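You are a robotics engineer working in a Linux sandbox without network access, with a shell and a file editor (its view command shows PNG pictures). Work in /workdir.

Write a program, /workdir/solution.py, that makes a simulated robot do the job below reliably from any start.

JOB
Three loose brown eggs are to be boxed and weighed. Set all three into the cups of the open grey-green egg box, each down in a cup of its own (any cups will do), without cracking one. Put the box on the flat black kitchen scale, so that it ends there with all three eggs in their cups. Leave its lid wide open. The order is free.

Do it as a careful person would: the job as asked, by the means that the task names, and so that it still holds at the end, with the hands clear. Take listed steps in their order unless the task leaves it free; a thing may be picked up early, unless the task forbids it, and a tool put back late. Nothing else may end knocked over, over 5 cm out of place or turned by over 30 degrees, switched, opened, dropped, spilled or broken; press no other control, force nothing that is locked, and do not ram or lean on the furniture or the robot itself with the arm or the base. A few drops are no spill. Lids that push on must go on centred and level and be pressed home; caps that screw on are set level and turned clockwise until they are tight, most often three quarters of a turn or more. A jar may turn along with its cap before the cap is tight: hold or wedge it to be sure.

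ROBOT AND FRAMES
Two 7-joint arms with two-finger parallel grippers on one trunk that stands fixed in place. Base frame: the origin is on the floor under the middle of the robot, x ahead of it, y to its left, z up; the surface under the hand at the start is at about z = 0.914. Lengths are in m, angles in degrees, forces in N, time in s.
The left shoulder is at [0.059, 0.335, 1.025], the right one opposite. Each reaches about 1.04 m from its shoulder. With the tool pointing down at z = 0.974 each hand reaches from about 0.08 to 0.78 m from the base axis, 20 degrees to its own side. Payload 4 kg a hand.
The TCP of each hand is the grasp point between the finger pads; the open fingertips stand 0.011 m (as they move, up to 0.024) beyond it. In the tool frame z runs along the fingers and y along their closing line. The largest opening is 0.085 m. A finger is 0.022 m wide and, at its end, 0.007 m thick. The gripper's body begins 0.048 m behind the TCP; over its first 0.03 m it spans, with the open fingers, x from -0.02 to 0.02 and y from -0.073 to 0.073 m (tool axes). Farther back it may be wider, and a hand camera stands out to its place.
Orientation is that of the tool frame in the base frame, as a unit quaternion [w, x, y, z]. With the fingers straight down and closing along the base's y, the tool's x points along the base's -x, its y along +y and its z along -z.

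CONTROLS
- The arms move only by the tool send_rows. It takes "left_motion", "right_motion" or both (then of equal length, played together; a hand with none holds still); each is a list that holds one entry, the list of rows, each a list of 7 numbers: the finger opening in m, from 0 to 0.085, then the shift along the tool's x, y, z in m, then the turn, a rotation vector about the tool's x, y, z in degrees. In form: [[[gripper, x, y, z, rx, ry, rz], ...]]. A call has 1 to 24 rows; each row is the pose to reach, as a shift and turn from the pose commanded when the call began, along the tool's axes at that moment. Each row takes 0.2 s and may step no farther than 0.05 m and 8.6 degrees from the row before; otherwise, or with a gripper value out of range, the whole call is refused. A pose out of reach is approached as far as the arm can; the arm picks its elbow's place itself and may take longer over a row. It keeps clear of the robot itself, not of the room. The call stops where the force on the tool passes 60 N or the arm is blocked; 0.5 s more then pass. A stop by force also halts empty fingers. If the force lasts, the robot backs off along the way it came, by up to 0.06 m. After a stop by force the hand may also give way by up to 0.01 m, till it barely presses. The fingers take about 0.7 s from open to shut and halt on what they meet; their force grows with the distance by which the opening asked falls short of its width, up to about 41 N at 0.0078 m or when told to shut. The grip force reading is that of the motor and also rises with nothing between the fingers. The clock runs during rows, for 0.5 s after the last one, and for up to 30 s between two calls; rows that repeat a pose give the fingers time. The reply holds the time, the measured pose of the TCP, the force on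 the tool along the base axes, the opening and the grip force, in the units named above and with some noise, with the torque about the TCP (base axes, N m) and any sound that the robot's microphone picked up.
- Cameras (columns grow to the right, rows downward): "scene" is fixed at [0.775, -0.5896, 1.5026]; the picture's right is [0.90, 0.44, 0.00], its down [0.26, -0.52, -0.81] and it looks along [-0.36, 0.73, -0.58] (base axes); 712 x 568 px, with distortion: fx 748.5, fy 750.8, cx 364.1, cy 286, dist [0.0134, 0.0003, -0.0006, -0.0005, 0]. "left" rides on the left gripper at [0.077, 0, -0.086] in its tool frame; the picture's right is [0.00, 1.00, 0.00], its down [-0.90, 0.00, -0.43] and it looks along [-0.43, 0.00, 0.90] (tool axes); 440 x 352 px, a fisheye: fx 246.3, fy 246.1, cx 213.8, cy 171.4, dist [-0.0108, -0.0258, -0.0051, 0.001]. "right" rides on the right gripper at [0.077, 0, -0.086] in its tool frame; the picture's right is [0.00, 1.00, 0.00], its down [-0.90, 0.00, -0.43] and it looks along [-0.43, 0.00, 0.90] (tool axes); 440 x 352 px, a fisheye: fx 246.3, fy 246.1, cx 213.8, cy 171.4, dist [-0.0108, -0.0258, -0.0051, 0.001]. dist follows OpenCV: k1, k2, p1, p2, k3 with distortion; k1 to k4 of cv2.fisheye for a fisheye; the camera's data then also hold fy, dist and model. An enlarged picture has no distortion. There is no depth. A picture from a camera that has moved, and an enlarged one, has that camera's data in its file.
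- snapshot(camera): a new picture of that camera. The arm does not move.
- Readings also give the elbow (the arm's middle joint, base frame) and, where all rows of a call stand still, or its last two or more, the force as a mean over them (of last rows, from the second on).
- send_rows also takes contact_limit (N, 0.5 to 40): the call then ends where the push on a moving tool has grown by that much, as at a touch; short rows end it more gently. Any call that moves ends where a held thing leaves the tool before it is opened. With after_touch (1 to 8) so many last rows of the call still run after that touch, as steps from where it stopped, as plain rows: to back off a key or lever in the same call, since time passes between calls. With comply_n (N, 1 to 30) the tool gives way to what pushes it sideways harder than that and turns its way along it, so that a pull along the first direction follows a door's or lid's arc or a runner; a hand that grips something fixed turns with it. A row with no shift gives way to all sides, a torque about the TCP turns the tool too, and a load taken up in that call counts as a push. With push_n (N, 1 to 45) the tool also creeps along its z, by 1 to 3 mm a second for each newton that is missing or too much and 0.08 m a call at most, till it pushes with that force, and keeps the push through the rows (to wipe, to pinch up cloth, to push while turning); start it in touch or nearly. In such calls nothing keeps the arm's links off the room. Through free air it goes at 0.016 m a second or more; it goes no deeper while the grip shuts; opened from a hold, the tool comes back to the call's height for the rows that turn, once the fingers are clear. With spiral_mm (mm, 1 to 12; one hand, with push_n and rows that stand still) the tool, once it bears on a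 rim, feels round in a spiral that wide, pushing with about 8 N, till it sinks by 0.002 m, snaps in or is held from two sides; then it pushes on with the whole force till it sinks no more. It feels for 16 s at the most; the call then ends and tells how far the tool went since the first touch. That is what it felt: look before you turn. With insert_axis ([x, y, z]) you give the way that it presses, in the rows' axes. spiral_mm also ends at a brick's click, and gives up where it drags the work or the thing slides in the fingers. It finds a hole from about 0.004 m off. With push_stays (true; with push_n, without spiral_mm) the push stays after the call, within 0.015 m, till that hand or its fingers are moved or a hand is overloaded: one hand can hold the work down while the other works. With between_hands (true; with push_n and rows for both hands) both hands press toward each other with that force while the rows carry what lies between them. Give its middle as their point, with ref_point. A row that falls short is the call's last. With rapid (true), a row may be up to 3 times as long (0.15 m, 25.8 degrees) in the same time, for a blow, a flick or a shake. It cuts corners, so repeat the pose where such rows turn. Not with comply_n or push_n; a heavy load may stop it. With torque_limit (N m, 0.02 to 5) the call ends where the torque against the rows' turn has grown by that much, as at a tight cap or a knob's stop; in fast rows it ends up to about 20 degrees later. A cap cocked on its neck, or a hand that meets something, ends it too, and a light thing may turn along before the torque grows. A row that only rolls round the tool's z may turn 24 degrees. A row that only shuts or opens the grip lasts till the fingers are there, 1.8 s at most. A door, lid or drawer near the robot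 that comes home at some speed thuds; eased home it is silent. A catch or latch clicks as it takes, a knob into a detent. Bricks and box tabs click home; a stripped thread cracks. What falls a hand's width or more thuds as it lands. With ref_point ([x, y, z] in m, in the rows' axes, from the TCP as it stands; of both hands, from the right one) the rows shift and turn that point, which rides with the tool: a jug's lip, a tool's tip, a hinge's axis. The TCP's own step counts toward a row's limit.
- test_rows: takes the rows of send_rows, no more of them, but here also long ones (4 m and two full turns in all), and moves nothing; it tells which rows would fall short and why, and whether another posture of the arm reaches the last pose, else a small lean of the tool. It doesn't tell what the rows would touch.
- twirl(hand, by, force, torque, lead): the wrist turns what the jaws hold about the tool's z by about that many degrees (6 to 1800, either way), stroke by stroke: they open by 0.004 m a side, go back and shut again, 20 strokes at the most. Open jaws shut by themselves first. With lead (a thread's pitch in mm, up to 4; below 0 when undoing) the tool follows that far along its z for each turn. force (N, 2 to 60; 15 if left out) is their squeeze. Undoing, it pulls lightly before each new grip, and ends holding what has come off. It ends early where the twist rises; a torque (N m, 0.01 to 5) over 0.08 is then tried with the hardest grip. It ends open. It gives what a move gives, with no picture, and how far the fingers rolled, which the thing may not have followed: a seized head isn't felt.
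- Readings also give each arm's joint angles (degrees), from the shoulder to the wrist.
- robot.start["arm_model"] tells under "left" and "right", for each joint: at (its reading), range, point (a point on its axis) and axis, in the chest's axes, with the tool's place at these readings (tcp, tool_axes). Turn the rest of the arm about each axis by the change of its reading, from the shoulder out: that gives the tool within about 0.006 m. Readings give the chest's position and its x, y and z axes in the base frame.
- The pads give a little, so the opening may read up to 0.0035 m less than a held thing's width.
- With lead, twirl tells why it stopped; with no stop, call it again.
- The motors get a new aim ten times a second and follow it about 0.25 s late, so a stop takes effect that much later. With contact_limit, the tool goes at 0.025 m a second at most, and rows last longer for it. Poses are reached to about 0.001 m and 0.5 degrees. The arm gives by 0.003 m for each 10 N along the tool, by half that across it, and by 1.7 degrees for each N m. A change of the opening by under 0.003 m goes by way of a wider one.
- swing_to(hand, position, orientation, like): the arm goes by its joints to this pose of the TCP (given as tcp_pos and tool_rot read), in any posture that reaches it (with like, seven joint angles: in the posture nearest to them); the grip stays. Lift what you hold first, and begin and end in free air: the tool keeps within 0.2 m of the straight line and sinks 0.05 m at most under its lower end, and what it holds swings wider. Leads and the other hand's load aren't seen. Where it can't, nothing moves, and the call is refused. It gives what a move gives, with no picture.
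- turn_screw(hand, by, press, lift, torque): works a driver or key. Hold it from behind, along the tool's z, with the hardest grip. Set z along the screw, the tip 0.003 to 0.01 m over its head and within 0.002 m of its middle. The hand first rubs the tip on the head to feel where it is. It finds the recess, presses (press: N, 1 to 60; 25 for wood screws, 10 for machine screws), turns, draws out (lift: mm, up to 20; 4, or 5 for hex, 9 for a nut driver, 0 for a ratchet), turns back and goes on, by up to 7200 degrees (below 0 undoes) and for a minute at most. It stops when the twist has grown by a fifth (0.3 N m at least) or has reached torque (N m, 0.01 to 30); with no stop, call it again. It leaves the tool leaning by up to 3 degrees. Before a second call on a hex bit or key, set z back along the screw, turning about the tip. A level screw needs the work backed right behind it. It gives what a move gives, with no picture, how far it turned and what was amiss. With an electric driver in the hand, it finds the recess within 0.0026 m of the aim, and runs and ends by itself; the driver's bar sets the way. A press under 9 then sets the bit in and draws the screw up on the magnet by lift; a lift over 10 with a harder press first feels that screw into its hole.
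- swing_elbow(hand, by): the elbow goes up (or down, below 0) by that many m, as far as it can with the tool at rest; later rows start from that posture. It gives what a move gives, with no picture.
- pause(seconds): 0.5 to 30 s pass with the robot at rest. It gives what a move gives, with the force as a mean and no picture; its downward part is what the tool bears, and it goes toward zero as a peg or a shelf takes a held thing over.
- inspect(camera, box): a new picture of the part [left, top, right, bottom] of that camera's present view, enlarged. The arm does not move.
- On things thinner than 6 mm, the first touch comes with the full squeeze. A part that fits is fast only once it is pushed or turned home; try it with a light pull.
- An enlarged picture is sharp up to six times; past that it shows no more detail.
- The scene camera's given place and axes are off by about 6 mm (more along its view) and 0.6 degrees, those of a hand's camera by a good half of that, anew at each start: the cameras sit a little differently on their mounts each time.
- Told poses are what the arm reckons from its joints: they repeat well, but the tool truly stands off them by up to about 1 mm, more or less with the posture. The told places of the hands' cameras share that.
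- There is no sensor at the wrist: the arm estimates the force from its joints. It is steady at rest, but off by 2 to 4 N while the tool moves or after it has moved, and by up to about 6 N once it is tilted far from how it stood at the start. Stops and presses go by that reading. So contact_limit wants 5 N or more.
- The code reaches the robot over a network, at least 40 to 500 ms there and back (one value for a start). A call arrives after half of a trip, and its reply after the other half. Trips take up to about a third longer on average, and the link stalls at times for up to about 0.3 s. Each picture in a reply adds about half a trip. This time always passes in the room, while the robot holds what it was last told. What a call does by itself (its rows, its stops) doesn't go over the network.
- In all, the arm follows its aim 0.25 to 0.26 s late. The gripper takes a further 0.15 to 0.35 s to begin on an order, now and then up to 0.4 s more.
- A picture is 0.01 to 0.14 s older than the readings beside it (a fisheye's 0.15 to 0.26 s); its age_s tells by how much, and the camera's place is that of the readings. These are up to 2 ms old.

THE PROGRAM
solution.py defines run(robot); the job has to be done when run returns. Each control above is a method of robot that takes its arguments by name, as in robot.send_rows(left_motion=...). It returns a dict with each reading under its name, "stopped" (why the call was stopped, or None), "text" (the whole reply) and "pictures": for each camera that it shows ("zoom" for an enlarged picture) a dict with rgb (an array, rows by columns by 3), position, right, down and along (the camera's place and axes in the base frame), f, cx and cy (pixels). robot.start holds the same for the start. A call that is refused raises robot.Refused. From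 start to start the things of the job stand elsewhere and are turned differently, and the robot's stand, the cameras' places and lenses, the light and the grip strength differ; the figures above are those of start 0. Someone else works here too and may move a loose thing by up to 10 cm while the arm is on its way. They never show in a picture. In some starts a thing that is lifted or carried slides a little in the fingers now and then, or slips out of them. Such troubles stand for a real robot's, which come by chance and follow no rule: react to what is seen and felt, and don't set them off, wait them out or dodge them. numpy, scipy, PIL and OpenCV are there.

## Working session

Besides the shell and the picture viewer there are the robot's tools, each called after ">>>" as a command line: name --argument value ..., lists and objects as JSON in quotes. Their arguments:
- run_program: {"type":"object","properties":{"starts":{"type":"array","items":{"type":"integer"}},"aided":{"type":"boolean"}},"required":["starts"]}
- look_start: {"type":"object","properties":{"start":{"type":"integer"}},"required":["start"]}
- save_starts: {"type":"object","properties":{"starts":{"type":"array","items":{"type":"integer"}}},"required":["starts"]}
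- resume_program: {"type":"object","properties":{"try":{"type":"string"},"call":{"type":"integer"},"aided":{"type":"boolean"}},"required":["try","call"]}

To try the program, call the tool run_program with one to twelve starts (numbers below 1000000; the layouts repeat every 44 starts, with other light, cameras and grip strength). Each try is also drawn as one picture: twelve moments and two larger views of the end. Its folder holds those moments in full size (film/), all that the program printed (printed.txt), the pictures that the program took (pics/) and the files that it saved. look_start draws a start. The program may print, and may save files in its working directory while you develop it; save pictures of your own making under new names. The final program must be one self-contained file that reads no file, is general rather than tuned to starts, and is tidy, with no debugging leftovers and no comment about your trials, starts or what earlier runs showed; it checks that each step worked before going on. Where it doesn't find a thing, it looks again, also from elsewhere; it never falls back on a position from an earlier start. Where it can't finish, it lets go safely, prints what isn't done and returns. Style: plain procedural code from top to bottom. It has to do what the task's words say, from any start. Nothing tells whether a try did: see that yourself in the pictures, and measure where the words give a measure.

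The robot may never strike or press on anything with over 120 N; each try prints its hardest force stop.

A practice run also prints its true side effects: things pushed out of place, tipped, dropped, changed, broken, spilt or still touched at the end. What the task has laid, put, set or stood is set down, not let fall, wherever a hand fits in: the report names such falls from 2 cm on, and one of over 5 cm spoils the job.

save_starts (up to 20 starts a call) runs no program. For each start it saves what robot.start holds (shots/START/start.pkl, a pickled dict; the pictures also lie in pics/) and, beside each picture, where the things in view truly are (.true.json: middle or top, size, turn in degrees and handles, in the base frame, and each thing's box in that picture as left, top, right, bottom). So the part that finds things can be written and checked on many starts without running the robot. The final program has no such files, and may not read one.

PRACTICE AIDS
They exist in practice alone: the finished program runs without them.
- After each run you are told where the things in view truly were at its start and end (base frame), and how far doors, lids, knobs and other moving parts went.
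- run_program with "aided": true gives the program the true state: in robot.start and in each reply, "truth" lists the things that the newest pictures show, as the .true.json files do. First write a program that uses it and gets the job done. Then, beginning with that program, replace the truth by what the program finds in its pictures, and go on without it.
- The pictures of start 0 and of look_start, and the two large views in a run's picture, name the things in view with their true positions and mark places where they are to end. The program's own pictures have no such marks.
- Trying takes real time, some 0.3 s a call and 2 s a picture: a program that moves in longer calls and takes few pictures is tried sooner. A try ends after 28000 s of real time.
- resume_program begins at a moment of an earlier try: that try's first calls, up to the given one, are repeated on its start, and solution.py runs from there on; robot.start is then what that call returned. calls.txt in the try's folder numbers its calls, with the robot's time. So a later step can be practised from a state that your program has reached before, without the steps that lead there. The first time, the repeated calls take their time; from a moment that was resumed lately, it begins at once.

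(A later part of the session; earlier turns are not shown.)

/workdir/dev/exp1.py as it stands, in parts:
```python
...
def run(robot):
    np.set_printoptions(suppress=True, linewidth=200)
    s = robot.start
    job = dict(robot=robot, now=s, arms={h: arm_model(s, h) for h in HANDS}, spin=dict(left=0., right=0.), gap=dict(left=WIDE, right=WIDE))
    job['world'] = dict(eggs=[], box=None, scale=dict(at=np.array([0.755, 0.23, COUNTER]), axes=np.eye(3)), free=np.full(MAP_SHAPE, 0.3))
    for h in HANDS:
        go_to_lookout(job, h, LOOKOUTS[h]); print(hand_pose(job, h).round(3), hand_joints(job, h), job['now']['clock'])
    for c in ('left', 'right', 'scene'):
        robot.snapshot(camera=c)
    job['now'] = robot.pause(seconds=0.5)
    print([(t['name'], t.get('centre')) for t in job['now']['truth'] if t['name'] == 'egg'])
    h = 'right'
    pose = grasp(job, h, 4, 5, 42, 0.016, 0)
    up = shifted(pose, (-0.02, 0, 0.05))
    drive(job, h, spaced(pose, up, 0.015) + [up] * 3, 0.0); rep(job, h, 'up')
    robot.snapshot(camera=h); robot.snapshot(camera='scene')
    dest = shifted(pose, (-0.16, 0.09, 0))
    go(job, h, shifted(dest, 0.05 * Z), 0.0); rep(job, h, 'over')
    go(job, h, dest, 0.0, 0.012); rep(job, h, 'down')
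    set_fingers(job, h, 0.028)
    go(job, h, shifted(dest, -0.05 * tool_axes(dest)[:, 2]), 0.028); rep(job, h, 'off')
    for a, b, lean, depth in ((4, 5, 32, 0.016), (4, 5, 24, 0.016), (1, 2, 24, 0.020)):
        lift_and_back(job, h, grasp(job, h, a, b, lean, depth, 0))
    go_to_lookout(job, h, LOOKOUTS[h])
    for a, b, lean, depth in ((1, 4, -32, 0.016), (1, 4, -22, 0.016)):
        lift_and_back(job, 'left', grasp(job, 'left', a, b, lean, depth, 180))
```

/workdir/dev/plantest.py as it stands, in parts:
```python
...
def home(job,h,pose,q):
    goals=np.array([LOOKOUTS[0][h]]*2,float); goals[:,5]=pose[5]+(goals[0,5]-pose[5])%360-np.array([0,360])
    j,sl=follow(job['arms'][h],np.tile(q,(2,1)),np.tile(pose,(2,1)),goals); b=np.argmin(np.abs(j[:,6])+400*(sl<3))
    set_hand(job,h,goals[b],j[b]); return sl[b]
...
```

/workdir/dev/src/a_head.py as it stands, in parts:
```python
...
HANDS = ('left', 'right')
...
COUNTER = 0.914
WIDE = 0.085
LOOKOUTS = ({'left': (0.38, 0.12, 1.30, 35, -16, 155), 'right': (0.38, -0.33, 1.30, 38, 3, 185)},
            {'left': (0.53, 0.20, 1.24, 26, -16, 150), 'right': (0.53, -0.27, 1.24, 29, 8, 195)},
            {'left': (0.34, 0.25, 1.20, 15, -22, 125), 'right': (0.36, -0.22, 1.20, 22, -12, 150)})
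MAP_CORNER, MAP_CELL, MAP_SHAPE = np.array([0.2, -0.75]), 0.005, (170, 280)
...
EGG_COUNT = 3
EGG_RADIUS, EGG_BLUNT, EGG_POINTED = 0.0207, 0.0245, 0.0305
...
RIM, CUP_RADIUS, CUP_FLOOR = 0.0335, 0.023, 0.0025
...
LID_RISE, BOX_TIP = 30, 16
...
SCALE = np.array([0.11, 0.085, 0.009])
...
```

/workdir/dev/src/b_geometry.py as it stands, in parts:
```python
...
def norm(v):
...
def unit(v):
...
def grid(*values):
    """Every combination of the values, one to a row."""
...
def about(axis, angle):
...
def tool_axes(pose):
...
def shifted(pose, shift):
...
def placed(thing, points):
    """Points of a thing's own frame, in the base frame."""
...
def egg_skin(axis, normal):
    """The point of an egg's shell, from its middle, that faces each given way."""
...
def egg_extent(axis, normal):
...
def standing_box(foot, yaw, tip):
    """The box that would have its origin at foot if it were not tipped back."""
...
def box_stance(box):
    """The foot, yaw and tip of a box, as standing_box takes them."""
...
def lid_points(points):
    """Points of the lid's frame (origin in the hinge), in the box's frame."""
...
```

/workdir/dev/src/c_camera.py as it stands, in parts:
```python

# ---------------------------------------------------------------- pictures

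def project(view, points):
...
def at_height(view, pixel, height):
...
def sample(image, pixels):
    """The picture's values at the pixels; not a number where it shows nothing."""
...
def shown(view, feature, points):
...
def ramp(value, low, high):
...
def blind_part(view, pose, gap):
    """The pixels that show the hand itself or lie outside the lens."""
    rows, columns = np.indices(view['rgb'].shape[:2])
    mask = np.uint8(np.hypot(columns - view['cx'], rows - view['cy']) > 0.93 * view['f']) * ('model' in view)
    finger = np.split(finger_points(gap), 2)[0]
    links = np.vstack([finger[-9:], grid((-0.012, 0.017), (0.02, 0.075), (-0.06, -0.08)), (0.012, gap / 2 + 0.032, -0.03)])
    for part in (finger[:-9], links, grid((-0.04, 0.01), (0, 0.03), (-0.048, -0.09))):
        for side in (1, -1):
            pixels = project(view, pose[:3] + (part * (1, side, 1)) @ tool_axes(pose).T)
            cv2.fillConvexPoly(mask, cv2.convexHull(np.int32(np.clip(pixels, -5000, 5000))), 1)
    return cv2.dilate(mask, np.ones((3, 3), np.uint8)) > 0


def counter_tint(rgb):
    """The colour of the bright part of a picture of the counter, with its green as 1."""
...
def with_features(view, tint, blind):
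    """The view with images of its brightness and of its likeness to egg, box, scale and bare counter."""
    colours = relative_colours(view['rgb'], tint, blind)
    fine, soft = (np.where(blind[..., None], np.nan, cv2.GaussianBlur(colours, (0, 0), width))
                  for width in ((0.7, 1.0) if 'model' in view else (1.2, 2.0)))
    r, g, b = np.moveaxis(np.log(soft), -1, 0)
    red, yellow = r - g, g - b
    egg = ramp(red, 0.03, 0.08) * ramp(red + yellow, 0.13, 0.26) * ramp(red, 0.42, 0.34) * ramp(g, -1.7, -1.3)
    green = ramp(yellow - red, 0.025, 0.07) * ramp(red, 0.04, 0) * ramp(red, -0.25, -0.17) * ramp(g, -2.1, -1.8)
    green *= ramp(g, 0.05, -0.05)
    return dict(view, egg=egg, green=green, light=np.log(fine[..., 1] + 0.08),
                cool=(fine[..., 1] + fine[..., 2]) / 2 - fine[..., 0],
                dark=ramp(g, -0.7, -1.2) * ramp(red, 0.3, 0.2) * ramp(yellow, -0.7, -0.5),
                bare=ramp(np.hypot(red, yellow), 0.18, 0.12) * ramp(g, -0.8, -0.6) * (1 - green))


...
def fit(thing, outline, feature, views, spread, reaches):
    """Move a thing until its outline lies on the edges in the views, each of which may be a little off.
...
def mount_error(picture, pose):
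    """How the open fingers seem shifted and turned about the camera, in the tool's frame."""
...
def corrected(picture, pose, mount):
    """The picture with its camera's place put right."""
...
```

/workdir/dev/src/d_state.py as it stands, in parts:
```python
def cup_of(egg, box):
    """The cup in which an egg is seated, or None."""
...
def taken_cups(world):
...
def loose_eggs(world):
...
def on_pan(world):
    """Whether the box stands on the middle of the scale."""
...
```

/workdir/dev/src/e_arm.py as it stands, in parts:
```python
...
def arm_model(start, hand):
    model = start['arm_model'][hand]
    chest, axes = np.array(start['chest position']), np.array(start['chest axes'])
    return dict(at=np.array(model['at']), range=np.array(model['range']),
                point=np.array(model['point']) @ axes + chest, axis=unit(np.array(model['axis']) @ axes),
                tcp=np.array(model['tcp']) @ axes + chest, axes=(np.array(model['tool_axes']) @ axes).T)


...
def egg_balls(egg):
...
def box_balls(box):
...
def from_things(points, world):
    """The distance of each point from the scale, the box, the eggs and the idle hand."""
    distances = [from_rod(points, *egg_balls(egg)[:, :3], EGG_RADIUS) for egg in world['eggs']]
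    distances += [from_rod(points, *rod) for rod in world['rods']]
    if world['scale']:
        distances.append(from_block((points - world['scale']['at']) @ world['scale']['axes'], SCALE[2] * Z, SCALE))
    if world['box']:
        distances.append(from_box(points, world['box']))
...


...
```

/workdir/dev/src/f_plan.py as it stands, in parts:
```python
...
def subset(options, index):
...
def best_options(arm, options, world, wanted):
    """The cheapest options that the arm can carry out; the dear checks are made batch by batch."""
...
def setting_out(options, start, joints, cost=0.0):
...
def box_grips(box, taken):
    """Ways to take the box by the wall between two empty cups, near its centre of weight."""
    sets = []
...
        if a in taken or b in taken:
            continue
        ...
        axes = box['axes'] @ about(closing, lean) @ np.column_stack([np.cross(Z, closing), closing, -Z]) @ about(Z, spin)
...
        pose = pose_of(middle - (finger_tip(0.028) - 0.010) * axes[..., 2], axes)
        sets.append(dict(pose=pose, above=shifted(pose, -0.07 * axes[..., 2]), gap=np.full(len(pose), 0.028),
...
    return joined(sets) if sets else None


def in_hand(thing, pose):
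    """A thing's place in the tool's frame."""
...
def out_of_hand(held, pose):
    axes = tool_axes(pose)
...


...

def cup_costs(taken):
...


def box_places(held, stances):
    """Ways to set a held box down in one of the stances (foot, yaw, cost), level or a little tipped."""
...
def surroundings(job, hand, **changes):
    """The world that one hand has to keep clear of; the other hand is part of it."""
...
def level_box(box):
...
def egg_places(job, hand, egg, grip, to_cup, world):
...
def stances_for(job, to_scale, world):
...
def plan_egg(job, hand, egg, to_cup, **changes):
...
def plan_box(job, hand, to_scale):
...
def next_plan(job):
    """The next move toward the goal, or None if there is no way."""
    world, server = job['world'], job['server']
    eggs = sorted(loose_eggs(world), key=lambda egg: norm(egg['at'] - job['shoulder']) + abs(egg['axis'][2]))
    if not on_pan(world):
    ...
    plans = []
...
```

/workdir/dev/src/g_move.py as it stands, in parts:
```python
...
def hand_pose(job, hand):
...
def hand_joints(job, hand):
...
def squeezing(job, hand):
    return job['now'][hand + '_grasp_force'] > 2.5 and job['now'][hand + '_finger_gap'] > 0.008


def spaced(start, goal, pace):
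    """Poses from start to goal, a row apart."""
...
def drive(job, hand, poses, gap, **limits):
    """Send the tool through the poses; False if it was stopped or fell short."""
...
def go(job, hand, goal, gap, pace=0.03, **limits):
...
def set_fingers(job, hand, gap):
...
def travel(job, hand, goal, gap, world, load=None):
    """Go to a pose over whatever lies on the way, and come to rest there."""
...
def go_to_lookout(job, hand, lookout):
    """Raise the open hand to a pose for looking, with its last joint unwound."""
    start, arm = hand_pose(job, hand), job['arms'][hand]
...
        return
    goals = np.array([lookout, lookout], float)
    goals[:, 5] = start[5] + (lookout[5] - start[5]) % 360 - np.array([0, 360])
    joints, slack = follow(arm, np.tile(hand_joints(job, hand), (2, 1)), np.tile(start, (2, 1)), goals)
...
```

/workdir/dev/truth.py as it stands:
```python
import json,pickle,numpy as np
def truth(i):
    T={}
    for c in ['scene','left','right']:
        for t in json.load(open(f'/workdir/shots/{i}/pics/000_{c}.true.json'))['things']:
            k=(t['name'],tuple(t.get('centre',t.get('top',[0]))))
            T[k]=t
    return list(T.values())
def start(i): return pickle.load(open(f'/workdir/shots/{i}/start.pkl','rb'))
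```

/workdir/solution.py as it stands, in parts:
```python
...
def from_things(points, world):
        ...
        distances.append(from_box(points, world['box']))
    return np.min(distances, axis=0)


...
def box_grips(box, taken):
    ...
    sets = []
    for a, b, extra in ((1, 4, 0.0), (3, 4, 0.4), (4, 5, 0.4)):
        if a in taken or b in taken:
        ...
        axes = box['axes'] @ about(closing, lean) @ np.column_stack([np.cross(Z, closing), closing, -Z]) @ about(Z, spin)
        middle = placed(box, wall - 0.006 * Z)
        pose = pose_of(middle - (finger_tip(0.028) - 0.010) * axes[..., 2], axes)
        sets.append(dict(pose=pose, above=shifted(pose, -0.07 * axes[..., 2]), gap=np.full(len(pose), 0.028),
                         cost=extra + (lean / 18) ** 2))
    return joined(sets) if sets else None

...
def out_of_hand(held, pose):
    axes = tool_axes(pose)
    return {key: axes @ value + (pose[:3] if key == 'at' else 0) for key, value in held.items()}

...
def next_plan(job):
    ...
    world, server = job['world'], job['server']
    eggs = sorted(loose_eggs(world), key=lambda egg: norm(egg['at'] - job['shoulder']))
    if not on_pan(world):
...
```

View /workdir/dev/a.png

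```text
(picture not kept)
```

```bash
cd /workdir/dev && python - <<'EOF'
s=open('src/c_camera.py').read()
s=s.replace("grid((0.009, 0.03), (0, 0.03), (-0.048, -0.075)) - (0, 0, 0.001))","grid((-0.04, 0.01), (0, 0.03), (-0.048, -0.09)))")
s=s.replace("ramp(red, 0.03, 0.08) * ramp(red + yellow, 0.12, 0.24)","ramp(red, 0.03, 0.08) * ramp(red + yellow, 0.13, 0.26)")
open('src/c_camera.py','w').write(s)
EOF
cat > src/d_find.py <<'EOF'


# ---------------------------------------------------------------- finding things

def take_picture(job, hand):
    """A view from a hand that is at rest."""
    picture, pose = job['robot'].snapshot(camera=hand)['pictures'][hand], hand_pose(job, hand)
    if job['now'][hand + '_finger_gap'] > WIDE - 0.002:
        job['mount'][hand] = max(job['mount'][hand], mount_error(picture, pose), key=lambda mount: mount['match'])
    view = dict(corrected(picture, pose, job['mount'][hand]), hand=hand)
    if hand not in job['tint']:
        middle = np.array([0.6, 0.5 * view['position'][1] - 0.05, COUNTER])
        job['tint'][hand] = counter_tint((enlarged(job, view, middle, 0.17) or view)['rgb'])
    return with_features(view, job['tint'][hand], blind_part(view, pose, job['now'][hand + '_finger_gap']))


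def enlarged(job, view, centre, radius):
    """A new picture of the part of a view round a point; None if the view does not hold it."""
    pixel, size = project(view, centre), np.array(view['rgb'].shape[1::-1])
    if not np.all((pixel > 4) & (pixel < size - 4)):
        return None
    half = radius * view['f'] / norm(centre - view['position'])
    box = np.clip([pixel - half, pixel + half], 0, size).astype(int).ravel().tolist()
    picture = job['robot'].inspect(camera=view['hand'], box=box)['pictures']['zoom']
    return corrected(picture, hand_pose(job, view['hand']), job['mount'][view['hand']])


def close_ups(job, views, centre, radius):
    found = []
    for view in views:
        zoom = enlarged(job, view, centre, radius) if np.isfinite(shown(view, 'light', centre[None]))[0] else None
        if zoom:
            blind = blind_part(zoom, hand_pose(job, view['hand']), job['now'][view['hand'] + '_finger_gap'])
            found.append(with_features(zoom, job['tint'][view['hand']], blind))
    return found or views


def agreed(views, feature, points, unseen):
    """The mean of a feature over the views that show each point."""
    values = np.array([shown(view, feature, points) for view in views])
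    count = np.isfinite(values).sum(0)
    return np.where(count > 0, np.nansum(values, 0) / np.maximum(count, 1), unseen)


def map_points(height):
    cells = grid(np.arange(MAP_SHAPE[0]), np.arange(MAP_SHAPE[1]))
    return np.column_stack([MAP_CORNER + MAP_CELL * cells, np.full(len(cells), height)]).reshape(*MAP_SHAPE, 3)


def patches(views, feature, size):
    """The middles of the few patches of about this size that show most of a feature, best first."""
    points = map_points(COUNTER + 0.02)
    chart = cv2.GaussianBlur(agreed(views, feature, points, 0), (0, 0), size / 3 / MAP_CELL)
    peaks = (chart == maximum_filter(chart, int(size / MAP_CELL))) & (chart > 0.2)
    return points[peaks][np.argsort(-chart[peaks])][:4]


def search(score, seed, step):
    """The (x, y, yaw) near a seed with the best score, found from coarse to fine; and that score."""
    options = grid(*(seed[:2, None] + step * np.arange(-4, 5)), np.arange(0, 360, 15))
    for shrink in (0.5, 0.25):
        best = options[np.argsort(-score(options))[:10]]
        options = (best[:, None] + shrink * grid(*np.outer((step, step, 15), (-1, 0, 1)))).reshape(-1, 3)
    scores = score(options)
    return options[scores.argmax()], scores.max()


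def spread_out(things, points):
    """Points of a thing's frame for each of many places of that thing."""
    return things['at'][:, None] + points @ things['axes'].swapaxes(1, 2)


def scale_rim(margin):
    """Points round the scale's straight sides, anticlockwise, and the outward direction at each."""
    outward = np.repeat([X, Y, -X, -Y], 9, axis=0)
    along = np.cross(Z, outward) * np.tile(np.linspace(-0.75, 0.75, 9), 4)[:, None]
    return (outward + along) * SCALE + margin * outward + 2 * SCALE[2] * Z, outward


def scale_outline(scale, view):
    points, outward = scale_rim(0)
    points, outward = placed(scale, points), outward @ scale['axes'].T
    points[((view['position'] - points) * outward).sum(1) > 0, 2] -= 0.016  # a near side ends at the counter
    return points, points + 0.001 * np.cross(Z, outward)


def refit_scale(scale, views):
    return fit(scale, scale_outline, 'light', views, np.array([0.01, 0.01, 1e-4, 0.01, 0.01, 5]), (0.014, 0.008, 0.005, 0.003))


def find_scale(views, known):
    """The black slab of the scale's size, with its display at the near end of its x axis."""
    def scales(options):
        return dict(at=options * (1, 1, 0) + COUNTER * Z, axes=about(Z, options[:, 2]))

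    def score(options):
        inside = np.vstack([scale_rim(-0.008)[0], scale_rim(-0.04)[0]])
        inside, outside = (spread_out(scales(options), points) for points in (inside, scale_rim(0.022)[0]))
        covered = np.maximum(agreed(views, 'dark', inside, 0.6), 0.8 * agreed(views, 'green', inside, 0))
        return covered.mean(1) - 0.6 * agreed(views, 'dark', outside, 0.2).mean(1)

    same = known and refit_scale(known, views)
    if same and same['match'] > 0.4:
        return known if norm(same['at'] - known['at']) < 0.005 else same
    found = [search(score, seed, 0.02) for seed in patches(views, 'dark', 0.15)]
    option, merit = max(found, key=lambda result: result[1], default=(None, 0))
    scale = merit > 0.6 and refit_scale(subset(scales(option[None]), 0), views)
    if not scale or scale['match'] < 0.3:
        return None
    display = grid(np.linspace(-0.098, -0.075, 4), np.linspace(-0.025, 0.025, 6), (2 * SCALE[2],))
    ends = [dict(scale, axes=scale['axes'] @ about(Z, angle)) for angle in (0, 180)]
    return max(ends, key=lambda end: 0.15 * end['axes'][0, 0] - agreed(views, 'dark', placed(end, display), 1).mean())


def cup_outline(box, view):
    outward = np.tile(about(Z, np.arange(0, 360, 20)) @ X, (len(CUPS), 1))
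    points = np.repeat(CUPS, 18, axis=0) + CUP_RADIUS * outward
    return placed(box, points), placed(box, points + 0.001 * np.cross(Z, outward))


def refit_box(box, views, spread=(0.01, 0.01, 0.004, 6, 6, 6)):
    """Fit the rims of the cups, leaving out whatever eggs hide."""
    views = [dict(view, light=np.where(maximum_filter(view['egg'] > 0.6, 5), np.nan, view['light'])) for view in views]
    return fit(box, cup_outline, 'light', views, np.array(spread), (0.009, 0.006, 0.004, 0.003, 0.002, 0.0015))


def box_score(views, boxes):
    """How well each place of the box covers green, with a light lid and dark cups."""
    cups = (CUPS[:, None] + grid((-0.011, 0.011), (-0.011, 0.011), (-0.002,))).reshape(-1, 3)
    lid = lid_points(grid((-0.064, -0.022, 0.022, 0.064), (0.014, 0.04, 0.066, 0.092), (0,)))
    bases = np.vstack([CUPS - 0.029 * Z, lid_points(grid((-0.058, 0.058), (0.02, 0.086), (-0.032,)))])
    points = spread_out(boxes, np.vstack([cups, lid, bases]))
    score = 0
    for view in views:
        pixels = project(view, points)
        green, egg, light = (sample(view[feature], pixels) for feature in ('green', 'egg', 'light'))
        egg[:, len(cups):] = 0
        light = np.ma.masked_invalid(light)
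        contrast = (light[:, len(cups):-len(bases)].mean(1) - light[:, :len(cups)].mean(1)).filled(0)
        score += np.nan_to_num(np.maximum(green, 0.9 * egg), nan=0.6).mean(1) + 0.3 * np.clip(contrast, -1, 1)
    return score / len(views)


def rough_boxes(views, scale):
    """Places where the box may be, best first."""
    def boxes(options, height, tip):
        return standing_box(options * (1, 1, 0) + height * Z - 0.05 * about(Z, options[:, 2]) @ Y, options[:, 2], tip)

    found = []
    for seed in patches(views, 'green', 0.15)[:3]:
        supports = [(COUNTER, BOX_TIP), (COUNTER, 0)]
        if scale and norm((seed - scale['at'])[:2]) < 0.17:
            supports += [(COUNTER + 2 * SCALE[2], tip) for tip in (0, BOX_TIP)]
        for support in supports:
            option, merit = search(lambda options: box_score(views, boxes(options, *support)), seed, 0.013)
            found.append((merit, subset(boxes(option[None], *support), 0)))
    return [box for merit, box in sorted(found, key=lambda result: -result[0]) if merit > 0.6][:4]


def find_box(job, views, known, scale):
    rough = rough_boxes(views, scale)
    if not rough:
        return None
    if known and box_score(views, subset(dict(at=known['at'], axes=known['axes']), None))[0] > 0.7:
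        rough.insert(0, known)
    zooms = close_ups(job, views, placed(rough[0], RIM * Z), 0.115)
    box = max((refit_box(guess, zooms) for guess in rough), key=lambda box: box['match'])
    return box if box['match'] > 0.25 else None


def egg_outline(egg, view):
    """The egg's silhouette, as far as it stands above its floor."""
    line = egg['at'] - view['position']
    ahead = unit(line)
    ring = about(ahead, np.arange(0, 360, 9)) @ unit(np.cross(ahead, view['down']))
    normal = unit(ring - ahead * egg_extent(egg['axis'], ring)[:, None] / norm(line))
    points = egg['at'] + egg_skin(egg['axis'], normal)
    points[points[:, 2] < egg.get('floor', 0)] = np.nan
    return points, points + 0.001 * np.cross(normal, ahead)


def refit_egg(guesses, views, spread=(0.012, 0.012, 0.002, 8, 8, 30), reaches=(0.012, 0.007, 0.004, 0.002, 0.0012)):
    """The guess that fits the egg's outline best; the first wins a close call."""
    eggs = [fit(guess, egg_outline, 'cool', views, np.array(spread), reaches) for guess in guesses]
    return eggs[np.argmax([egg['match'] + 0.02 * (index == 0) for index, egg in enumerate(eggs)])]


def resting_eggs(at):
    """The ways in which an egg with its middle near this point may rest: lying, or on its blunt end."""
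    axes = [*about(Z, np.arange(0, 360, 60)) @ about(Y, 8) @ X, Z]
    return [dict(at=at + (egg_extent(axis, -Z) - EGG_RADIUS) * Z, axis=axis) for axis in axes]


def egg_seeds(view, world):
    """Where egg-coloured patches of an egg's width would rest: on the counter, the scale or the box."""
    depth = cv2.GaussianBlur(distance_transform_edt(view['egg'] > 0.5), (0, 0), 1)
    seeds = []
    for row, column in np.argwhere((depth == maximum_filter(depth, 7)) & (depth > 2.5)):
        line = at_height(view, np.array([column, row]), COUNTER + EGG_RADIUS + np.arange(0.07, -0.001, -0.002)[:, None])
        size = depth[row, column] * norm(line[-1] - view['position']) / view['f'] / EGG_RADIUS
        if 0.4 < size < 1.4 and np.all((line[-1, :2] > (0.25, -0.72)) & (line[-1, :2] < (1.0, 0.6))):
            touching = from_things(line, dict(world, eggs=[], rods=[])) < EGG_RADIUS
            seeds += [(abs(size - 0.95), line[-1])] + [(abs(size - 0.8), point) for point in line[touching][:1]]
    return seeds


def smoothness(egg, views):
    """How much of the egg's face is evenly egg-coloured; breaded food of the same colour is not."""
    face = egg['at'] + 0.011 * unit(grid(*[np.linspace(-1, 1, 6)] * 3))
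    shares = []
    for view in views:
        blur = 0.003 * view['f'] / norm(egg['at'] - view['position'])
        light = np.nan_to_num(view['light'])
        grain = np.abs(cv2.GaussianBlur(light, (0, 0), blur / 4) - cv2.GaussianBlur(light, (0, 0), blur))
        pixels = project(view, face)
        shares.append(np.mean((sample(grain, pixels) < 0.025) & (sample(view['egg'], pixels) > 0.3)))
    return max(shares)


def eggs_in_cups(views, box):
    eggs = []
    for cup in CUPS:
        crown = placed(box, cup + grid((-0.006, 0.006), (-0.006, 0.006), (0.013,)))
        if agreed(views, 'egg', crown, 0).mean() > 0.7:
            guesses = [dict(at=placed(box, cup + (CUP_FLOOR + low - RIM) * Z), axis=end * box['axes'][:, 2],
                            floor=placed(box, cup)[2] + 0.002) for end, low in ((-1, EGG_POINTED), (1, EGG_BLUNT))]
            eggs.append(refit_egg(guesses, views, (0.004, 0.004, 0.004, 8, 8, 8), (0.006, 0.004, 0.002)))
    return [egg for egg in eggs if egg['match'] > 0.45 and cup_of(egg, box) is not None]


def find_eggs(job, views, world, known):
    """The eggs in the cups, then those that still lie where they were, then any others."""
    def is_new(at):
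        return all(norm(at - egg['at']) > 0.032 for egg in eggs)

    eggs = eggs_in_cups(views, world['box']) if world['box'] else []
    for egg in known:
        same = refit_egg([egg], views, (0.002, 0.002, 0.002, 3, 3, 3), (0.005, 0.003, 0.002))
        if same['match'] > 0.55 and is_new(egg['at']) and agreed(views, 'egg', egg['at'][None], 0)[0] > 0.6:
            eggs.append(egg)
    seeds = [at for _, at in sorted((seed for view in views for seed in egg_seeds(view, world)), key=lambda seed: seed[0])]
    rough = [refit_egg(resting_eggs(at)[::2], views, reaches=(0.012, 0.006, 0.003)) for at in seeds[:30]
             if is_new(at) and len(eggs) < EGG_COUNT]
    for guess in sorted(rough, key=lambda egg: -egg['match'])[:12]:
        if len(eggs) < EGG_COUNT and is_new(guess['at']) and guess['match'] > 0.3:
            zooms = close_ups(job, views, guess['at'], 0.05)
            egg = refit_egg(resting_eggs(guess['at'] - (egg_extent(guess['axis'], -Z) - EGG_RADIUS) * Z), zooms)
            if egg['match'] > 0.4 and is_new(egg['at']) and smoothness(egg, zooms) > 0.8:
                eggs.append(egg)
    return eggs


def free_counter(views, world):
    """A map of the distance from the counter's edge and from whatever else lies on it."""
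    points = map_points(COUNTER)
    bare = np.nan_to_num([shown(view, 'bare', points) for view in views]).max(0) > 0.5
    for height in (0.01, 0.03):
        bare |= from_things(points + height * Z, dict(world, rods=[])) < 0.022
    bare = cv2.morphologyEx(np.uint8(bare), cv2.MORPH_CLOSE, np.ones((3, 3), np.uint8))
    return distance_transform_edt(bare) * MAP_CELL


def survey(job):
    """Look from both hands, and from other places too while anything is missing. True if all was found."""
    world = job['world']
    for lookouts in LOOKOUTS:
        for hand in HANDS:
            go_to_lookout(job, hand, lookouts[hand])
        views = [take_picture(job, hand) for hand in HANDS]
        scale = find_scale(views, world['scale'])
        box = find_box(job, views, world['box'], scale)
        world.update(scale=scale or world['scale'], box=box or world['box'])
        world['eggs'] = find_eggs(job, views, world, world['eggs'])
        if lookouts is LOOKOUTS[0]:
            world['free'] = free_counter(views, world)
        if scale and box and len(world['eggs']) == EGG_COUNT:
            return True
    return False
EOF
cat > src/h_act.py <<'EOF'


# ---------------------------------------------------------------- the steps of the job

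def near(pose, other):
    return norm((pose - other)[:3]) < 0.03 and norm((pose - other)[3:]) < 25


def lower(job, hand, poses, gap, short):
    """Go down through the poses, feeling for a touch; True if that ends at most so far short."""
    for _ in range(2):
        start = hand_pose(job, hand)
        keys = [start] + [pose for pose in poses[:-1] if pose[2] < start[2]] + poses[-1:]
        rows = [pose for a, b in zip(keys, keys[1:]) for pose in spaced(a, b, 0.004)]
        drive(job, hand, rows, gap, contact_limit=6)
        if norm((hand_pose(job, hand) - poses[-1])[:3]) < short:
            return True
        if job['now'][hand + '_wrist_force'][2] > 5:
            break
    return False


def rise(job, hand, height, gap):
    goal = shifted(hand_pose(job, hand), height * Z)
    return drive(job, hand, spaced(hand_pose(job, hand), goal, 0.015) + [goal], gap)


def grip_egg(job, hand, width):
    """Close in small steps until the pads press lightly, far short of what cracks a shell."""
    for gap in np.arange(width - 0.001, 2 * EGG_RADIUS - 0.009, -0.0031):
        set_fingers(job, hand, gap)
        if job['now'][hand + '_grasp_force'] > 4.5:
            return True
    return False


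def look_at_egg(job, hand, egg):
    """The egg as the hand sees it from close by, or None if it is no longer about there."""
    view = take_picture(job, hand)
    guesses = [egg] + resting_eggs(egg['at'] - (egg_extent(egg['axis'], -Z) - EGG_RADIUS) * Z)
    seen = refit_egg(guesses, [view])
    return seen if seen['match'] > 0.5 and seen['seen'] > 0.5 and norm(seen['at'] - egg['at']) < 0.015 else None


def take_egg(job, plan):
    """Look at the egg from just above it, grip it and lift it. Gives its place in the hand, or None."""
    hand, world, egg = plan['hand'], job['world'], plan['egg']
    for _ in range(3):
        seen = travel(job, hand, plan['grip']['above'], WIDE, surroundings(job, hand)) and look_at_egg(job, hand, egg)
        if not seen:
            return None
        egg.update(seen)
        plan = plan_egg(job, hand, egg, plan['final'])
        if not plan or near(plan['grip']['above'], hand_pose(job, hand)):
            break
    else:
        return None
    if not plan:
        return None
    grip = plan['grip']
    approach = spaced(hand_pose(job, hand), grip['above'], 0.012) + spaced(grip['above'], shifted(grip['pose'], 0.035 * Z), 0.012)
    if not (drive(job, hand, approach, grip['gap']) and lower(job, hand, [grip['pose']], grip['gap'], 0.003)
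            and grip_egg(job, hand, grip['width'])):
        return None
    held = in_hand(egg, hand_pose(job, hand))
    held['at'][1] = 0
    world['eggs'] = [other for other in world['eggs'] if other is not egg]
    job['holding'][hand] = dict(held, width=grip['width'])
    return plan if rise(job, hand, 0.025, job['gap'][hand]) and squeezing(job, hand) else None


def look_at_held_egg(job, hand, view):
    """Note where the egg now sits between the fingers; False if it is gone."""
    pose, held = hand_pose(job, hand), job['holding'][hand]
    seen = refit_egg([out_of_hand(held, pose)], [view], (0.004, 0.004, 0.004, 12, 12, 12))
    if seen['match'] > 0.45:
        held.update(in_hand(seen, pose))
    return squeezing(job, hand)


def best_place(job, hand, options, world):
    best = best_options(job['arms'][hand], setting_out(options, hand_pose(job, hand), hand_joints(job, hand)), world, 1)
    return subset(best, 0) if len(best['cost']) else None


def egg_place(job, hand, to_cup):
    """The best place for the egg as it is held now, or None."""
    world, pose = surroundings(job, hand), hand_pose(job, hand)
    if to_cup:
        world['box'] = level_box(world['box'])
    held = job['holding'][hand]
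    options = egg_places(job, hand, out_of_hand(held, pose), dict(pose=pose, width=held['width']), to_cup, world)
    return best_place(job, hand, options, world)


def carry_egg(job, hand, place, to_cup):
    """Carry the egg over its place and look again. Gives the place as it turns out, or None."""
    world = job['world']
    for _ in range(3):
        if not (place and travel(job, hand, place['above'], job['gap'][hand], surroundings(job, hand),
                                 egg_balls(job['holding'][hand]))):
            return None
        view = take_picture(job, hand)
        if not look_at_held_egg(job, hand, view):
            return None
        if to_cup:
            box = refit_box(world['box'], [view], (0.004, 0.004, 0.002, 3, 3, 3))
            if box['match'] < 0.3:
                return None
            world['box'] = box
        place = egg_place(job, hand, to_cup)
        if place and near(place['above'], hand_pose(job, hand)):
            return place
    return None


def set_egg_down(job, hand, place, to_cup):
    """Lower the egg and let go. The first one in the box rocks it level on the way down."""
    gap, held = job['gap'][hand], job['holding'][hand]
    entry = place['pose']
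    if to_cup:
        box = job['world']['box']
        entry = shifted(entry, placed(box, CUPS[place['cup']]) - placed(level_box(box), CUPS[place['cup']]))
    over = shifted(entry, (0.025 if to_cup else 0.012) * Z)
    top = shifted(entry, max(place['above'][2] - entry[2], 0.04 * to_cup) * Z)
    if not (drive(job, hand, spaced(hand_pose(job, hand), top, 0.012) + spaced(top, over, 0.012), gap)
            and lower(job, hand, [shifted(entry, 0.003 * Z), place['pose']], gap, 0.005)):
        return False
    set_fingers(job, hand, place['gap'] + held['width'] - 2 * EGG_RADIUS if to_cup else place['gap'])
    job['world']['eggs'].append(out_of_hand(job['holding'].pop(hand), hand_pose(job, hand)))
    if to_cup:
        job['world']['box'] = standing_box(*box_stance(job['world']['box'])[:2], 0)
    return rise(job, hand, 0.06, job['gap'][hand])


def move_egg(job, plan):
    plan = take_egg(job, plan)
    place = plan and carry_egg(job, plan['hand'], plan['place'], plan['final'])
    return bool(place) and set_egg_down(job, plan['hand'], place, plan['final'])


def take_box(job, plan):
    """Look at the box from just above it, pinch the wall between two cups and lift it."""
    hand, world = plan['hand'], job['world']
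    for _ in range(3):
        if not travel(job, hand, plan['grip']['above'], WIDE, surroundings(job, hand)):
            return None
        view = take_picture(job, hand)
        box = refit_box(world['box'], [view], (0.005, 0.005, 0.002, 3, 3, 3))
        if box['match'] < 0.4 or box_score([view], subset(dict(at=box['at'], axes=box['axes']), None))[0] < 0.7:
            return None
        world['box'] = box
        plan = plan_box(job, hand, plan['final'])
        if not plan or near(plan['grip']['above'], hand_pose(job, hand)):
            break
    else:
        return None
    if not plan:
        return None
    grip = plan['grip']
    over = grip['pose'] + 0.5 * (grip['above'] - grip['pose'])
    if not (go(job, hand, grip['above'], grip['gap'], 0.012) and go(job, hand, over, grip['gap'], 0.012)
            and lower(job, hand, [grip['pose']], grip['gap'], 0.004) and set_fingers(job, hand, 0) and squeezing(job, hand)):
        return None
    job['holding'][hand] = in_hand(box, hand_pose(job, hand))
    return plan if rise(job, hand, 0.04, 0) and squeezing(job, hand) else None


def box_place(job, hand, to_scale):
    """The best place for the box as it is held now, or None."""
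    world = surroundings(job, hand, box=None, eggs=loose_eggs(job['world']))
    return best_place(job, hand, box_places(job['holding'][hand], stances_for(job, to_scale, world)), world)


def carry_box(job, hand, place, to_scale):
    """Carry the box over its place and look again. Gives the place as it turns out, or None."""
    world = job['world']
    for _ in range(3):
        clear_of = surroundings(job, hand, box=None, eggs=loose_eggs(world))
        if not (place and travel(job, hand, place['above'], 0, clear_of, box_balls(job['holding'][hand]))
                and squeezing(job, hand)):
            return None
        views, pose = [take_picture(job, hand)], hand_pose(job, hand)
        box = refit_box(out_of_hand(job['holding'][hand], pose), views)
        if box['match'] > 0.35:
            job['holding'][hand] = in_hand(box, pose)
        place = box_place(job, hand, to_scale)
        if place and near(place['above'], pose):
            return place
    return None


def set_box_down(job, hand, place):
    over = shifted(place['pose'], 0.012 * Z)
    if not (drive(job, hand, spaced(hand_pose(job, hand), place['above'], 0.012) + spaced(place['above'], over, 0.012), 0)
            and lower(job, hand, [place['pose']], 0, 0.008)):
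        return False
    set_fingers(job, hand, place['gap'])
    pose = hand_pose(job, hand)
    job['world']['box'] = standing_box(*box_stance(out_of_hand(job['holding'].pop(hand), pose))[:2], BOX_TIP)
    way_out = unit(Z - tool_axes(pose)[:, 2])
    return go(job, hand, shifted(pose, 0.07 * way_out), place['gap'], 0.012)


def move_box(job, plan):
    plan = take_box(job, plan)
    place = plan and carry_box(job, plan['hand'], plan['place'], plan['final'])
    return bool(place) and set_box_down(job, plan['hand'], place)


def free_hand(job, hand):
    """After a step that went wrong: put down what the hand still holds, and back away."""
    if hand in job['holding'] and squeezing(job, hand):
        rise(job, hand, 0.03, job['gap'][hand])
        if 'axis' in job['holding'][hand]:
            place = carry_egg(job, hand, egg_place(job, hand, False), False)
            done = place and set_egg_down(job, hand, place, False)
        else:
            place = carry_box(job, hand, box_place(job, hand, False), False)
            done = place and set_box_down(job, hand, place)
        if done:
            return
        if squeezing(job, hand):
            lower(job, hand, [shifted(hand_pose(job, hand), -0.15 * Z)], job['gap'][hand], 0)
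    job['holding'].pop(hand, None)
    gap = min(job['now'][hand + '_finger_gap'] + 0.01, WIDE)
    set_fingers(job, hand, gap)
    rise(job, hand, 0.06, gap)


def left_to_do(world):
    """What of the job is not done, in words."""
    missing = [f'the {name} was not found' for name in ('scale', 'box') if not world[name]]
    if missing:
        return missing
    if not on_pan(world):
        missing.append('the box is not on the scale')
    if len(taken_cups(world)) < EGG_COUNT:
        missing.append(f'only {len(taken_cups(world))} of {EGG_COUNT} eggs are seen in their cups')
    return missing


def run(robot):
    arms = {hand: arm_model(robot.start, hand) for hand in HANDS}
    job = dict(robot=robot, now=robot.start, arms=arms, tint={}, holding={},
               spin=dict.fromkeys(HANDS, 0.0), gap=dict.fromkeys(HANDS, WIDE),
               world=dict(scale=None, box=None, eggs=[], free=np.zeros(MAP_SHAPE)))
    job['mount'] = {hand: mount_error(robot.start['pictures'][hand], hand_pose(job, hand)) for hand in HANDS}
    world = job['world']
    for _ in range(16):
        survey(job)
        if not left_to_do(world) or not (world['scale'] and world['box']):
            break
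        job['server'] = min(HANDS, key=lambda hand: norm(arms[hand]['point'][1] - world['scale']['at']))
        job['shoulder'] = arms[job['server']]['point'][1]
        plan = next_plan(job)
        if not plan:
            break
        if not (move_egg(job, plan) if 'egg' in plan else move_box(job, plan)):
            free_hand(job, plan['hand'])
    else:
        survey(job)
    missing = left_to_do(world)
    print('Not done: ' + '; '.join(missing) + '.' if missing else 'The box is on the scale with all three eggs in their cups.')
EOF
python - <<'EOF'
s=open('/workdir/dev/src/f_plan.py').read()
s=s.replace("return {key: axes @ value + (pose[:3] if key == 'at' else 0) for key, value in held.items()}","return {key: axes @ held[key] + (pose[:3] if key == 'at' else 0) for key in ('at', 'axis', 'axes') if key in held}")
s=s.replace('''def cup_costs(taken):
    """The free cups: a front one first, which levels the box, and then none beside an egg."""
    return {cup: sum(1.5 for other in taken if norm(CUPS[cup] - CUPS[other]) < 0.06)
            for cup in range(len(CUPS)) if cup not in taken and (CUPS[cup, 1] < 0 or min(taken, default=3) < 3)}
''','''def cup_costs(taken):
    """The cups to choose from: a front one first, which levels the box, and then best none beside an egg."""
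    crowding = 1.5 if len(taken) < EGG_COUNT - 1 else 0.5
    return {cup: crowding * sum(norm(CUPS[cup] - CUPS[other]) < 0.06 for other in taken)
            for cup in range(len(CUPS)) if cup not in taken and min({cup} | taken) < 3}
''')
s=s.replace("key=lambda egg: norm(egg['at'] - job['shoulder']))","key=lambda egg: norm(egg['at'] - job['shoulder']) + abs(egg['axis'][2]))")
s=s.replace("for a, b, extra in ((1, 4, 0.0), (3, 4, 0.4), (4, 5, 0.4)):","for a, b, extra in ((1, 4, 0.0), (3, 4, 0.4), (4, 5, 0.4), (0, 1, 3.0), (1, 2, 3.0)):")
s=s.replace("middle = placed(box, wall - 0.006 * Z)","middle = placed(box, wall - 0.008 * Z)")
s=s.replace("cost=extra + (lean / 18) ** 2))","cost=extra + (lean / 24) ** 2))")
open('/workdir/dev/src/f_plan.py','w').write(s)
s=open('/workdir/dev/src/e_arm.py').read()
s=s.replace("    return np.min(distances, axis=0)\n","    return np.min([np.ones(points.shape[:-1]), *distances], axis=0)\n")
open('/workdir/dev/src/e_arm.py','w').write(s)
s=open('/workdir/dev/src/g_move.py').read()
s=s.replace('''    start, arm = hand_pose(job, hand), job['arms'][hand]
    goals = np.array([lookout, lookout], float)
''','''    start, arm = hand_pose(job, hand), job['arms'][hand]
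    if norm(start[:3] - lookout[:3]) < 0.005 and job['gap'][hand] == WIDE:
        return
    goals = np.array([lookout, lookout], float)
''')
open('/workdir/dev/src/g_move.py','w').write(s)
s=open('/workdir/dev/plantest.py').read()
s=s.replace("LOOKOUTS[h]","LOOKOUTS[0][h]")
open('/workdir/dev/plantest.py','w').write(s)
EOF
export OMP_NUM_THREADS=1; python plantest.py $(seq 0 43)
```

```text
0 n3 Bl1.3(18/8,0s)l8y-15 El2.4(36/42,0s) El5.7(36/46,0s) El2.4(36/46,0s)
1 n3 HOMEleft 6 Bl1.3(22/16,0s)l16y-30 El2.7(28/38,0s) El4.9(44/42,0s) El1.4(10/10,0s)
2 n3 Bl1.7(22/16,0s)l16y-45 El2.5(44/34,0s) El1.5(10/10,0s) Err1.6(10/10,1s) El2.4(36/34,0s)
3 n3 Bl1.9(18/13,0s)l8y75 El2.5(10/10,1s) Err1.1(10/10,2s) El2.4(36/37,0s) El8.4(28/38,1s)
4 n3 HOMEright 8 Bl1.5(22/16,0s)l16y-45 El2.9(20/46,0s) El6.8(44/39,0s) El1.8(20/20,0s)
5 n3 Brr3.6(0/6,0s)l16y-15 Bl2.7(8/24,0s)l24y-0 El5.5(10/37,0s) El1.6(36/42,0s) El1.9(28/28,0s)
6 n3 Brr1.6(0/6,0s)l16y-30 Bl2.6(0/16,0s)l16y0 El5.8(44/42,1s) El6.2(20/41,0s) El2.9(10/22,0s)
7 n3 Bl1.3(18/8,0s)l8y-45 El3.9(20/37,0s) El1.4(10/10,1s) Err0.8(0/0,1s) El2.7(44/41,0s) HOME!
8 n3 HOMEleft 4 Brr1.3(18/13,0s)l8y-30 Bl1.5(0/16,0s)l16y-15 El2.6(28/38,0s) El1.4(10/10,0s) Err1.0(0/0,1s) El2.6(28/42,0s)
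9 n3 Bl3.9(16/22,0s)l32y0 El1.8(36/42,0s) El2.5(28/42,0s) El1.8(20/20,0s)
10 n3 Bl1.4(0/6,0s)l16y-15 El1.9(36/42,0s) El3.3(44/39,0s) El1.8(0/0,0s)
11 n3 Bl4.7(35/33,0s)l32y-45 El3.4(20/47,0s) El1.5(10/10,1s) Err0.7(0/0,1s) HOME! El3.5(28/42,0s)
12 n3 Brr4.6(8/14,0s)l24y-15 Bl2.3(29/24,0s)l24y30 El2.8(44/41,0s) El2.4(20/32,0s) Err1.6(28/28,1s) El2.7(36/42,0s)
13 n3 Bl1.2(22/19,0s)l16y-45 El1.6(36/42,0s) El6.3(44/40,0s) El1.9(10/10,0s)
14 n3 Bl1.9(26/24,0s)l24y15 El1.5(36/46,0s) El2.4(10/10,0s) El1.9(28/20,0s)
15 n3 Bl4.5(24/18,0s)l8y120 El2.4(28/42,0s) El1.8(20/20,1s) Erl6.3(10/10,1s) El2.7(28/47,0s)
16 n3 Bl1.7(18/8,0s)l8y-45 El4.3(20/41,0s) El2.3(36/42,0s) El2.5(10/10,0s)
17 n3 Bl3.5(8/14,0s)l24y-15 El3.4(10/44,0s) El7.2(44/43,0s) El1.6(10/10,0s)
18 n3 Brr4.7(16/22,0s)l32y-30 Bl1.5(0/16,0s)l16y-0 El2.7(28/47,0s) El1.7(20/20,0s) Err1.1(20/20,0s) El2.0(36/46,0s)
19 n3 Bl3.0(35/33,0s)l32y30 El1.5(36/42,0s) El2.2(36/46,0s) El2.9(20/20,1s)
20 n3 Bl4.6(16/22,0s)l32y0 El1.8(36/46,0s) El2.3(44/34,0s) El2.2(20/20,0s)
21 n3 Brr0.8(16/10,0s)l0y-30 Bl1.9(0/16,0s)l16y-30 El1.8(44/46,0s) El5.3(44/42,0s) El2.1(28/28,0s)
22 n3 Bl5.7(16/22,0s)l32y-0 El6.3(10/42,0s) El4.8(44/39,0s) El2.2(28/28,0s)
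23 n3 Bl4.5(16/22,0s)l32y-15 El2.2(28/38,0s) El2.5(0/12,0s) Err1.1(10/10,0s) El2.4(36/37,0s)
24 n3 Brr3.3(29/26,0s)l24y-15 Bl2.5(8/14,0s)l24y-0 El1.7(28/47,0s) El2.9(10/10,1s) Err1.2(10/10,0s) El2.3(36/37,0s)
25 n3 HOMEleft 4 HOMEright 9 Bl1.9(22/16,0s)l16y60 El1.3(10/10,1s) Err1.1(0/0,1s) El2.4(36/46,0s) Err3.4(44/44,1s) HOME! El2.9(36/42,0s)
26 n3 Bl6.5(16/22,0s)l32y-15 El1.6(36/42,0s) El2.0(36/46,0s) El2.0(20/20,0s)
27 n3 Brr6.1(16/22,0s)l32y-30 Bl2.3(0/16,0s)l16y0 El1.8(36/42,0s) El5.6(44/42,0s) El2.4(20/20,0s)
28 n3 Bl2.4(29/24,0s)l24y45 El2.4(36/46,0s) El2.4(20/20,0s) Err1.4(44/44,1s) El2.1(36/42,0s)
29 n3 HOMEright 10 Bl2.8(29/24,0s)l24y30 El5.5(44/35,1s) El2.8(20/32,1s) El3.9(28/43,0s)
30 n3 Bl2.1(28/24,0s)l24y15 El2.5(28/45,0s) El2.0(36/44,0s) El2.2(20/20,0s)
31 n3 Bl1.9(22/16,0s)l16y-60 El1.8(36/42,0s) El5.2(44/42,0s) El2.5(20/20,0s)
32 n3 Bl4.9(35/33,0s)l32y30 El5.2(10/47,0s) El2.2(44/41,0s) El2.1(20/20,0s)
33 n3 Bl3.1(29/26,0s)l16y90 El5.7(44/42,0s) El2.4(10/22,0s) El2.8(10/20,0s)
34 n3 Bl1.4(22/16,0s)l16y30 El3.3(20/46,0s) El2.5(44/41,0s) El2.1(10/10,0s)
35 n3 Bl2.8(24/18,0s)l8y255 El3.3(10/44,0s) El2.0(36/46,0s) El2.6(10/10,0s)
36 n3 Bl3.2(29/24,0s)l24y30 El2.2(36/42,0s) El5.8(44/40,0s) El2.5(20/32,0s)
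37 n3 Bl0.9(16/0,0s)l0y-15 El5.1(44/42,0s) El1.8(36/42,0s) El1.7(10/10,0s)
38 n3 Bl4.5(16/22,0s)l32y0 El2.4(20/47,0s) El6.7(44/40,0s) El1.8(20/20,0s)
39 n3 Bl1.3(18/8,0s)l8y30 El5.7(44/40,0s) El1.7(36/42,0s) El2.0(10/10,0s)
40 n3 Brr6.4(16/32,0s)l32y-45 Bl2.1(0/16,0s)l16y-30 El1.7(20/20,1s) Err0.6(0/0,2s) El2.7(36/37,0s) El9.8(20/43,1s)
41 n3 Brr2.0(29/26,0s)l24y-30 Bl1.9(0/16,0s)l16y15 El5.7(44/42,0s) El5.3(44/35,0s) El1.9(20/20,0s)
42 n3 Bl2.7(35/33,0s)l32y-30 El3.0(20/44,0s) El3.7(44/39,0s) El2.1(10/10,1s)
43 n3 Bl1.5(18/8,0s)l8y-45 El2.5(36/42,0s) El1.8(44/41,0s) El2.0(20/20,0s)
```

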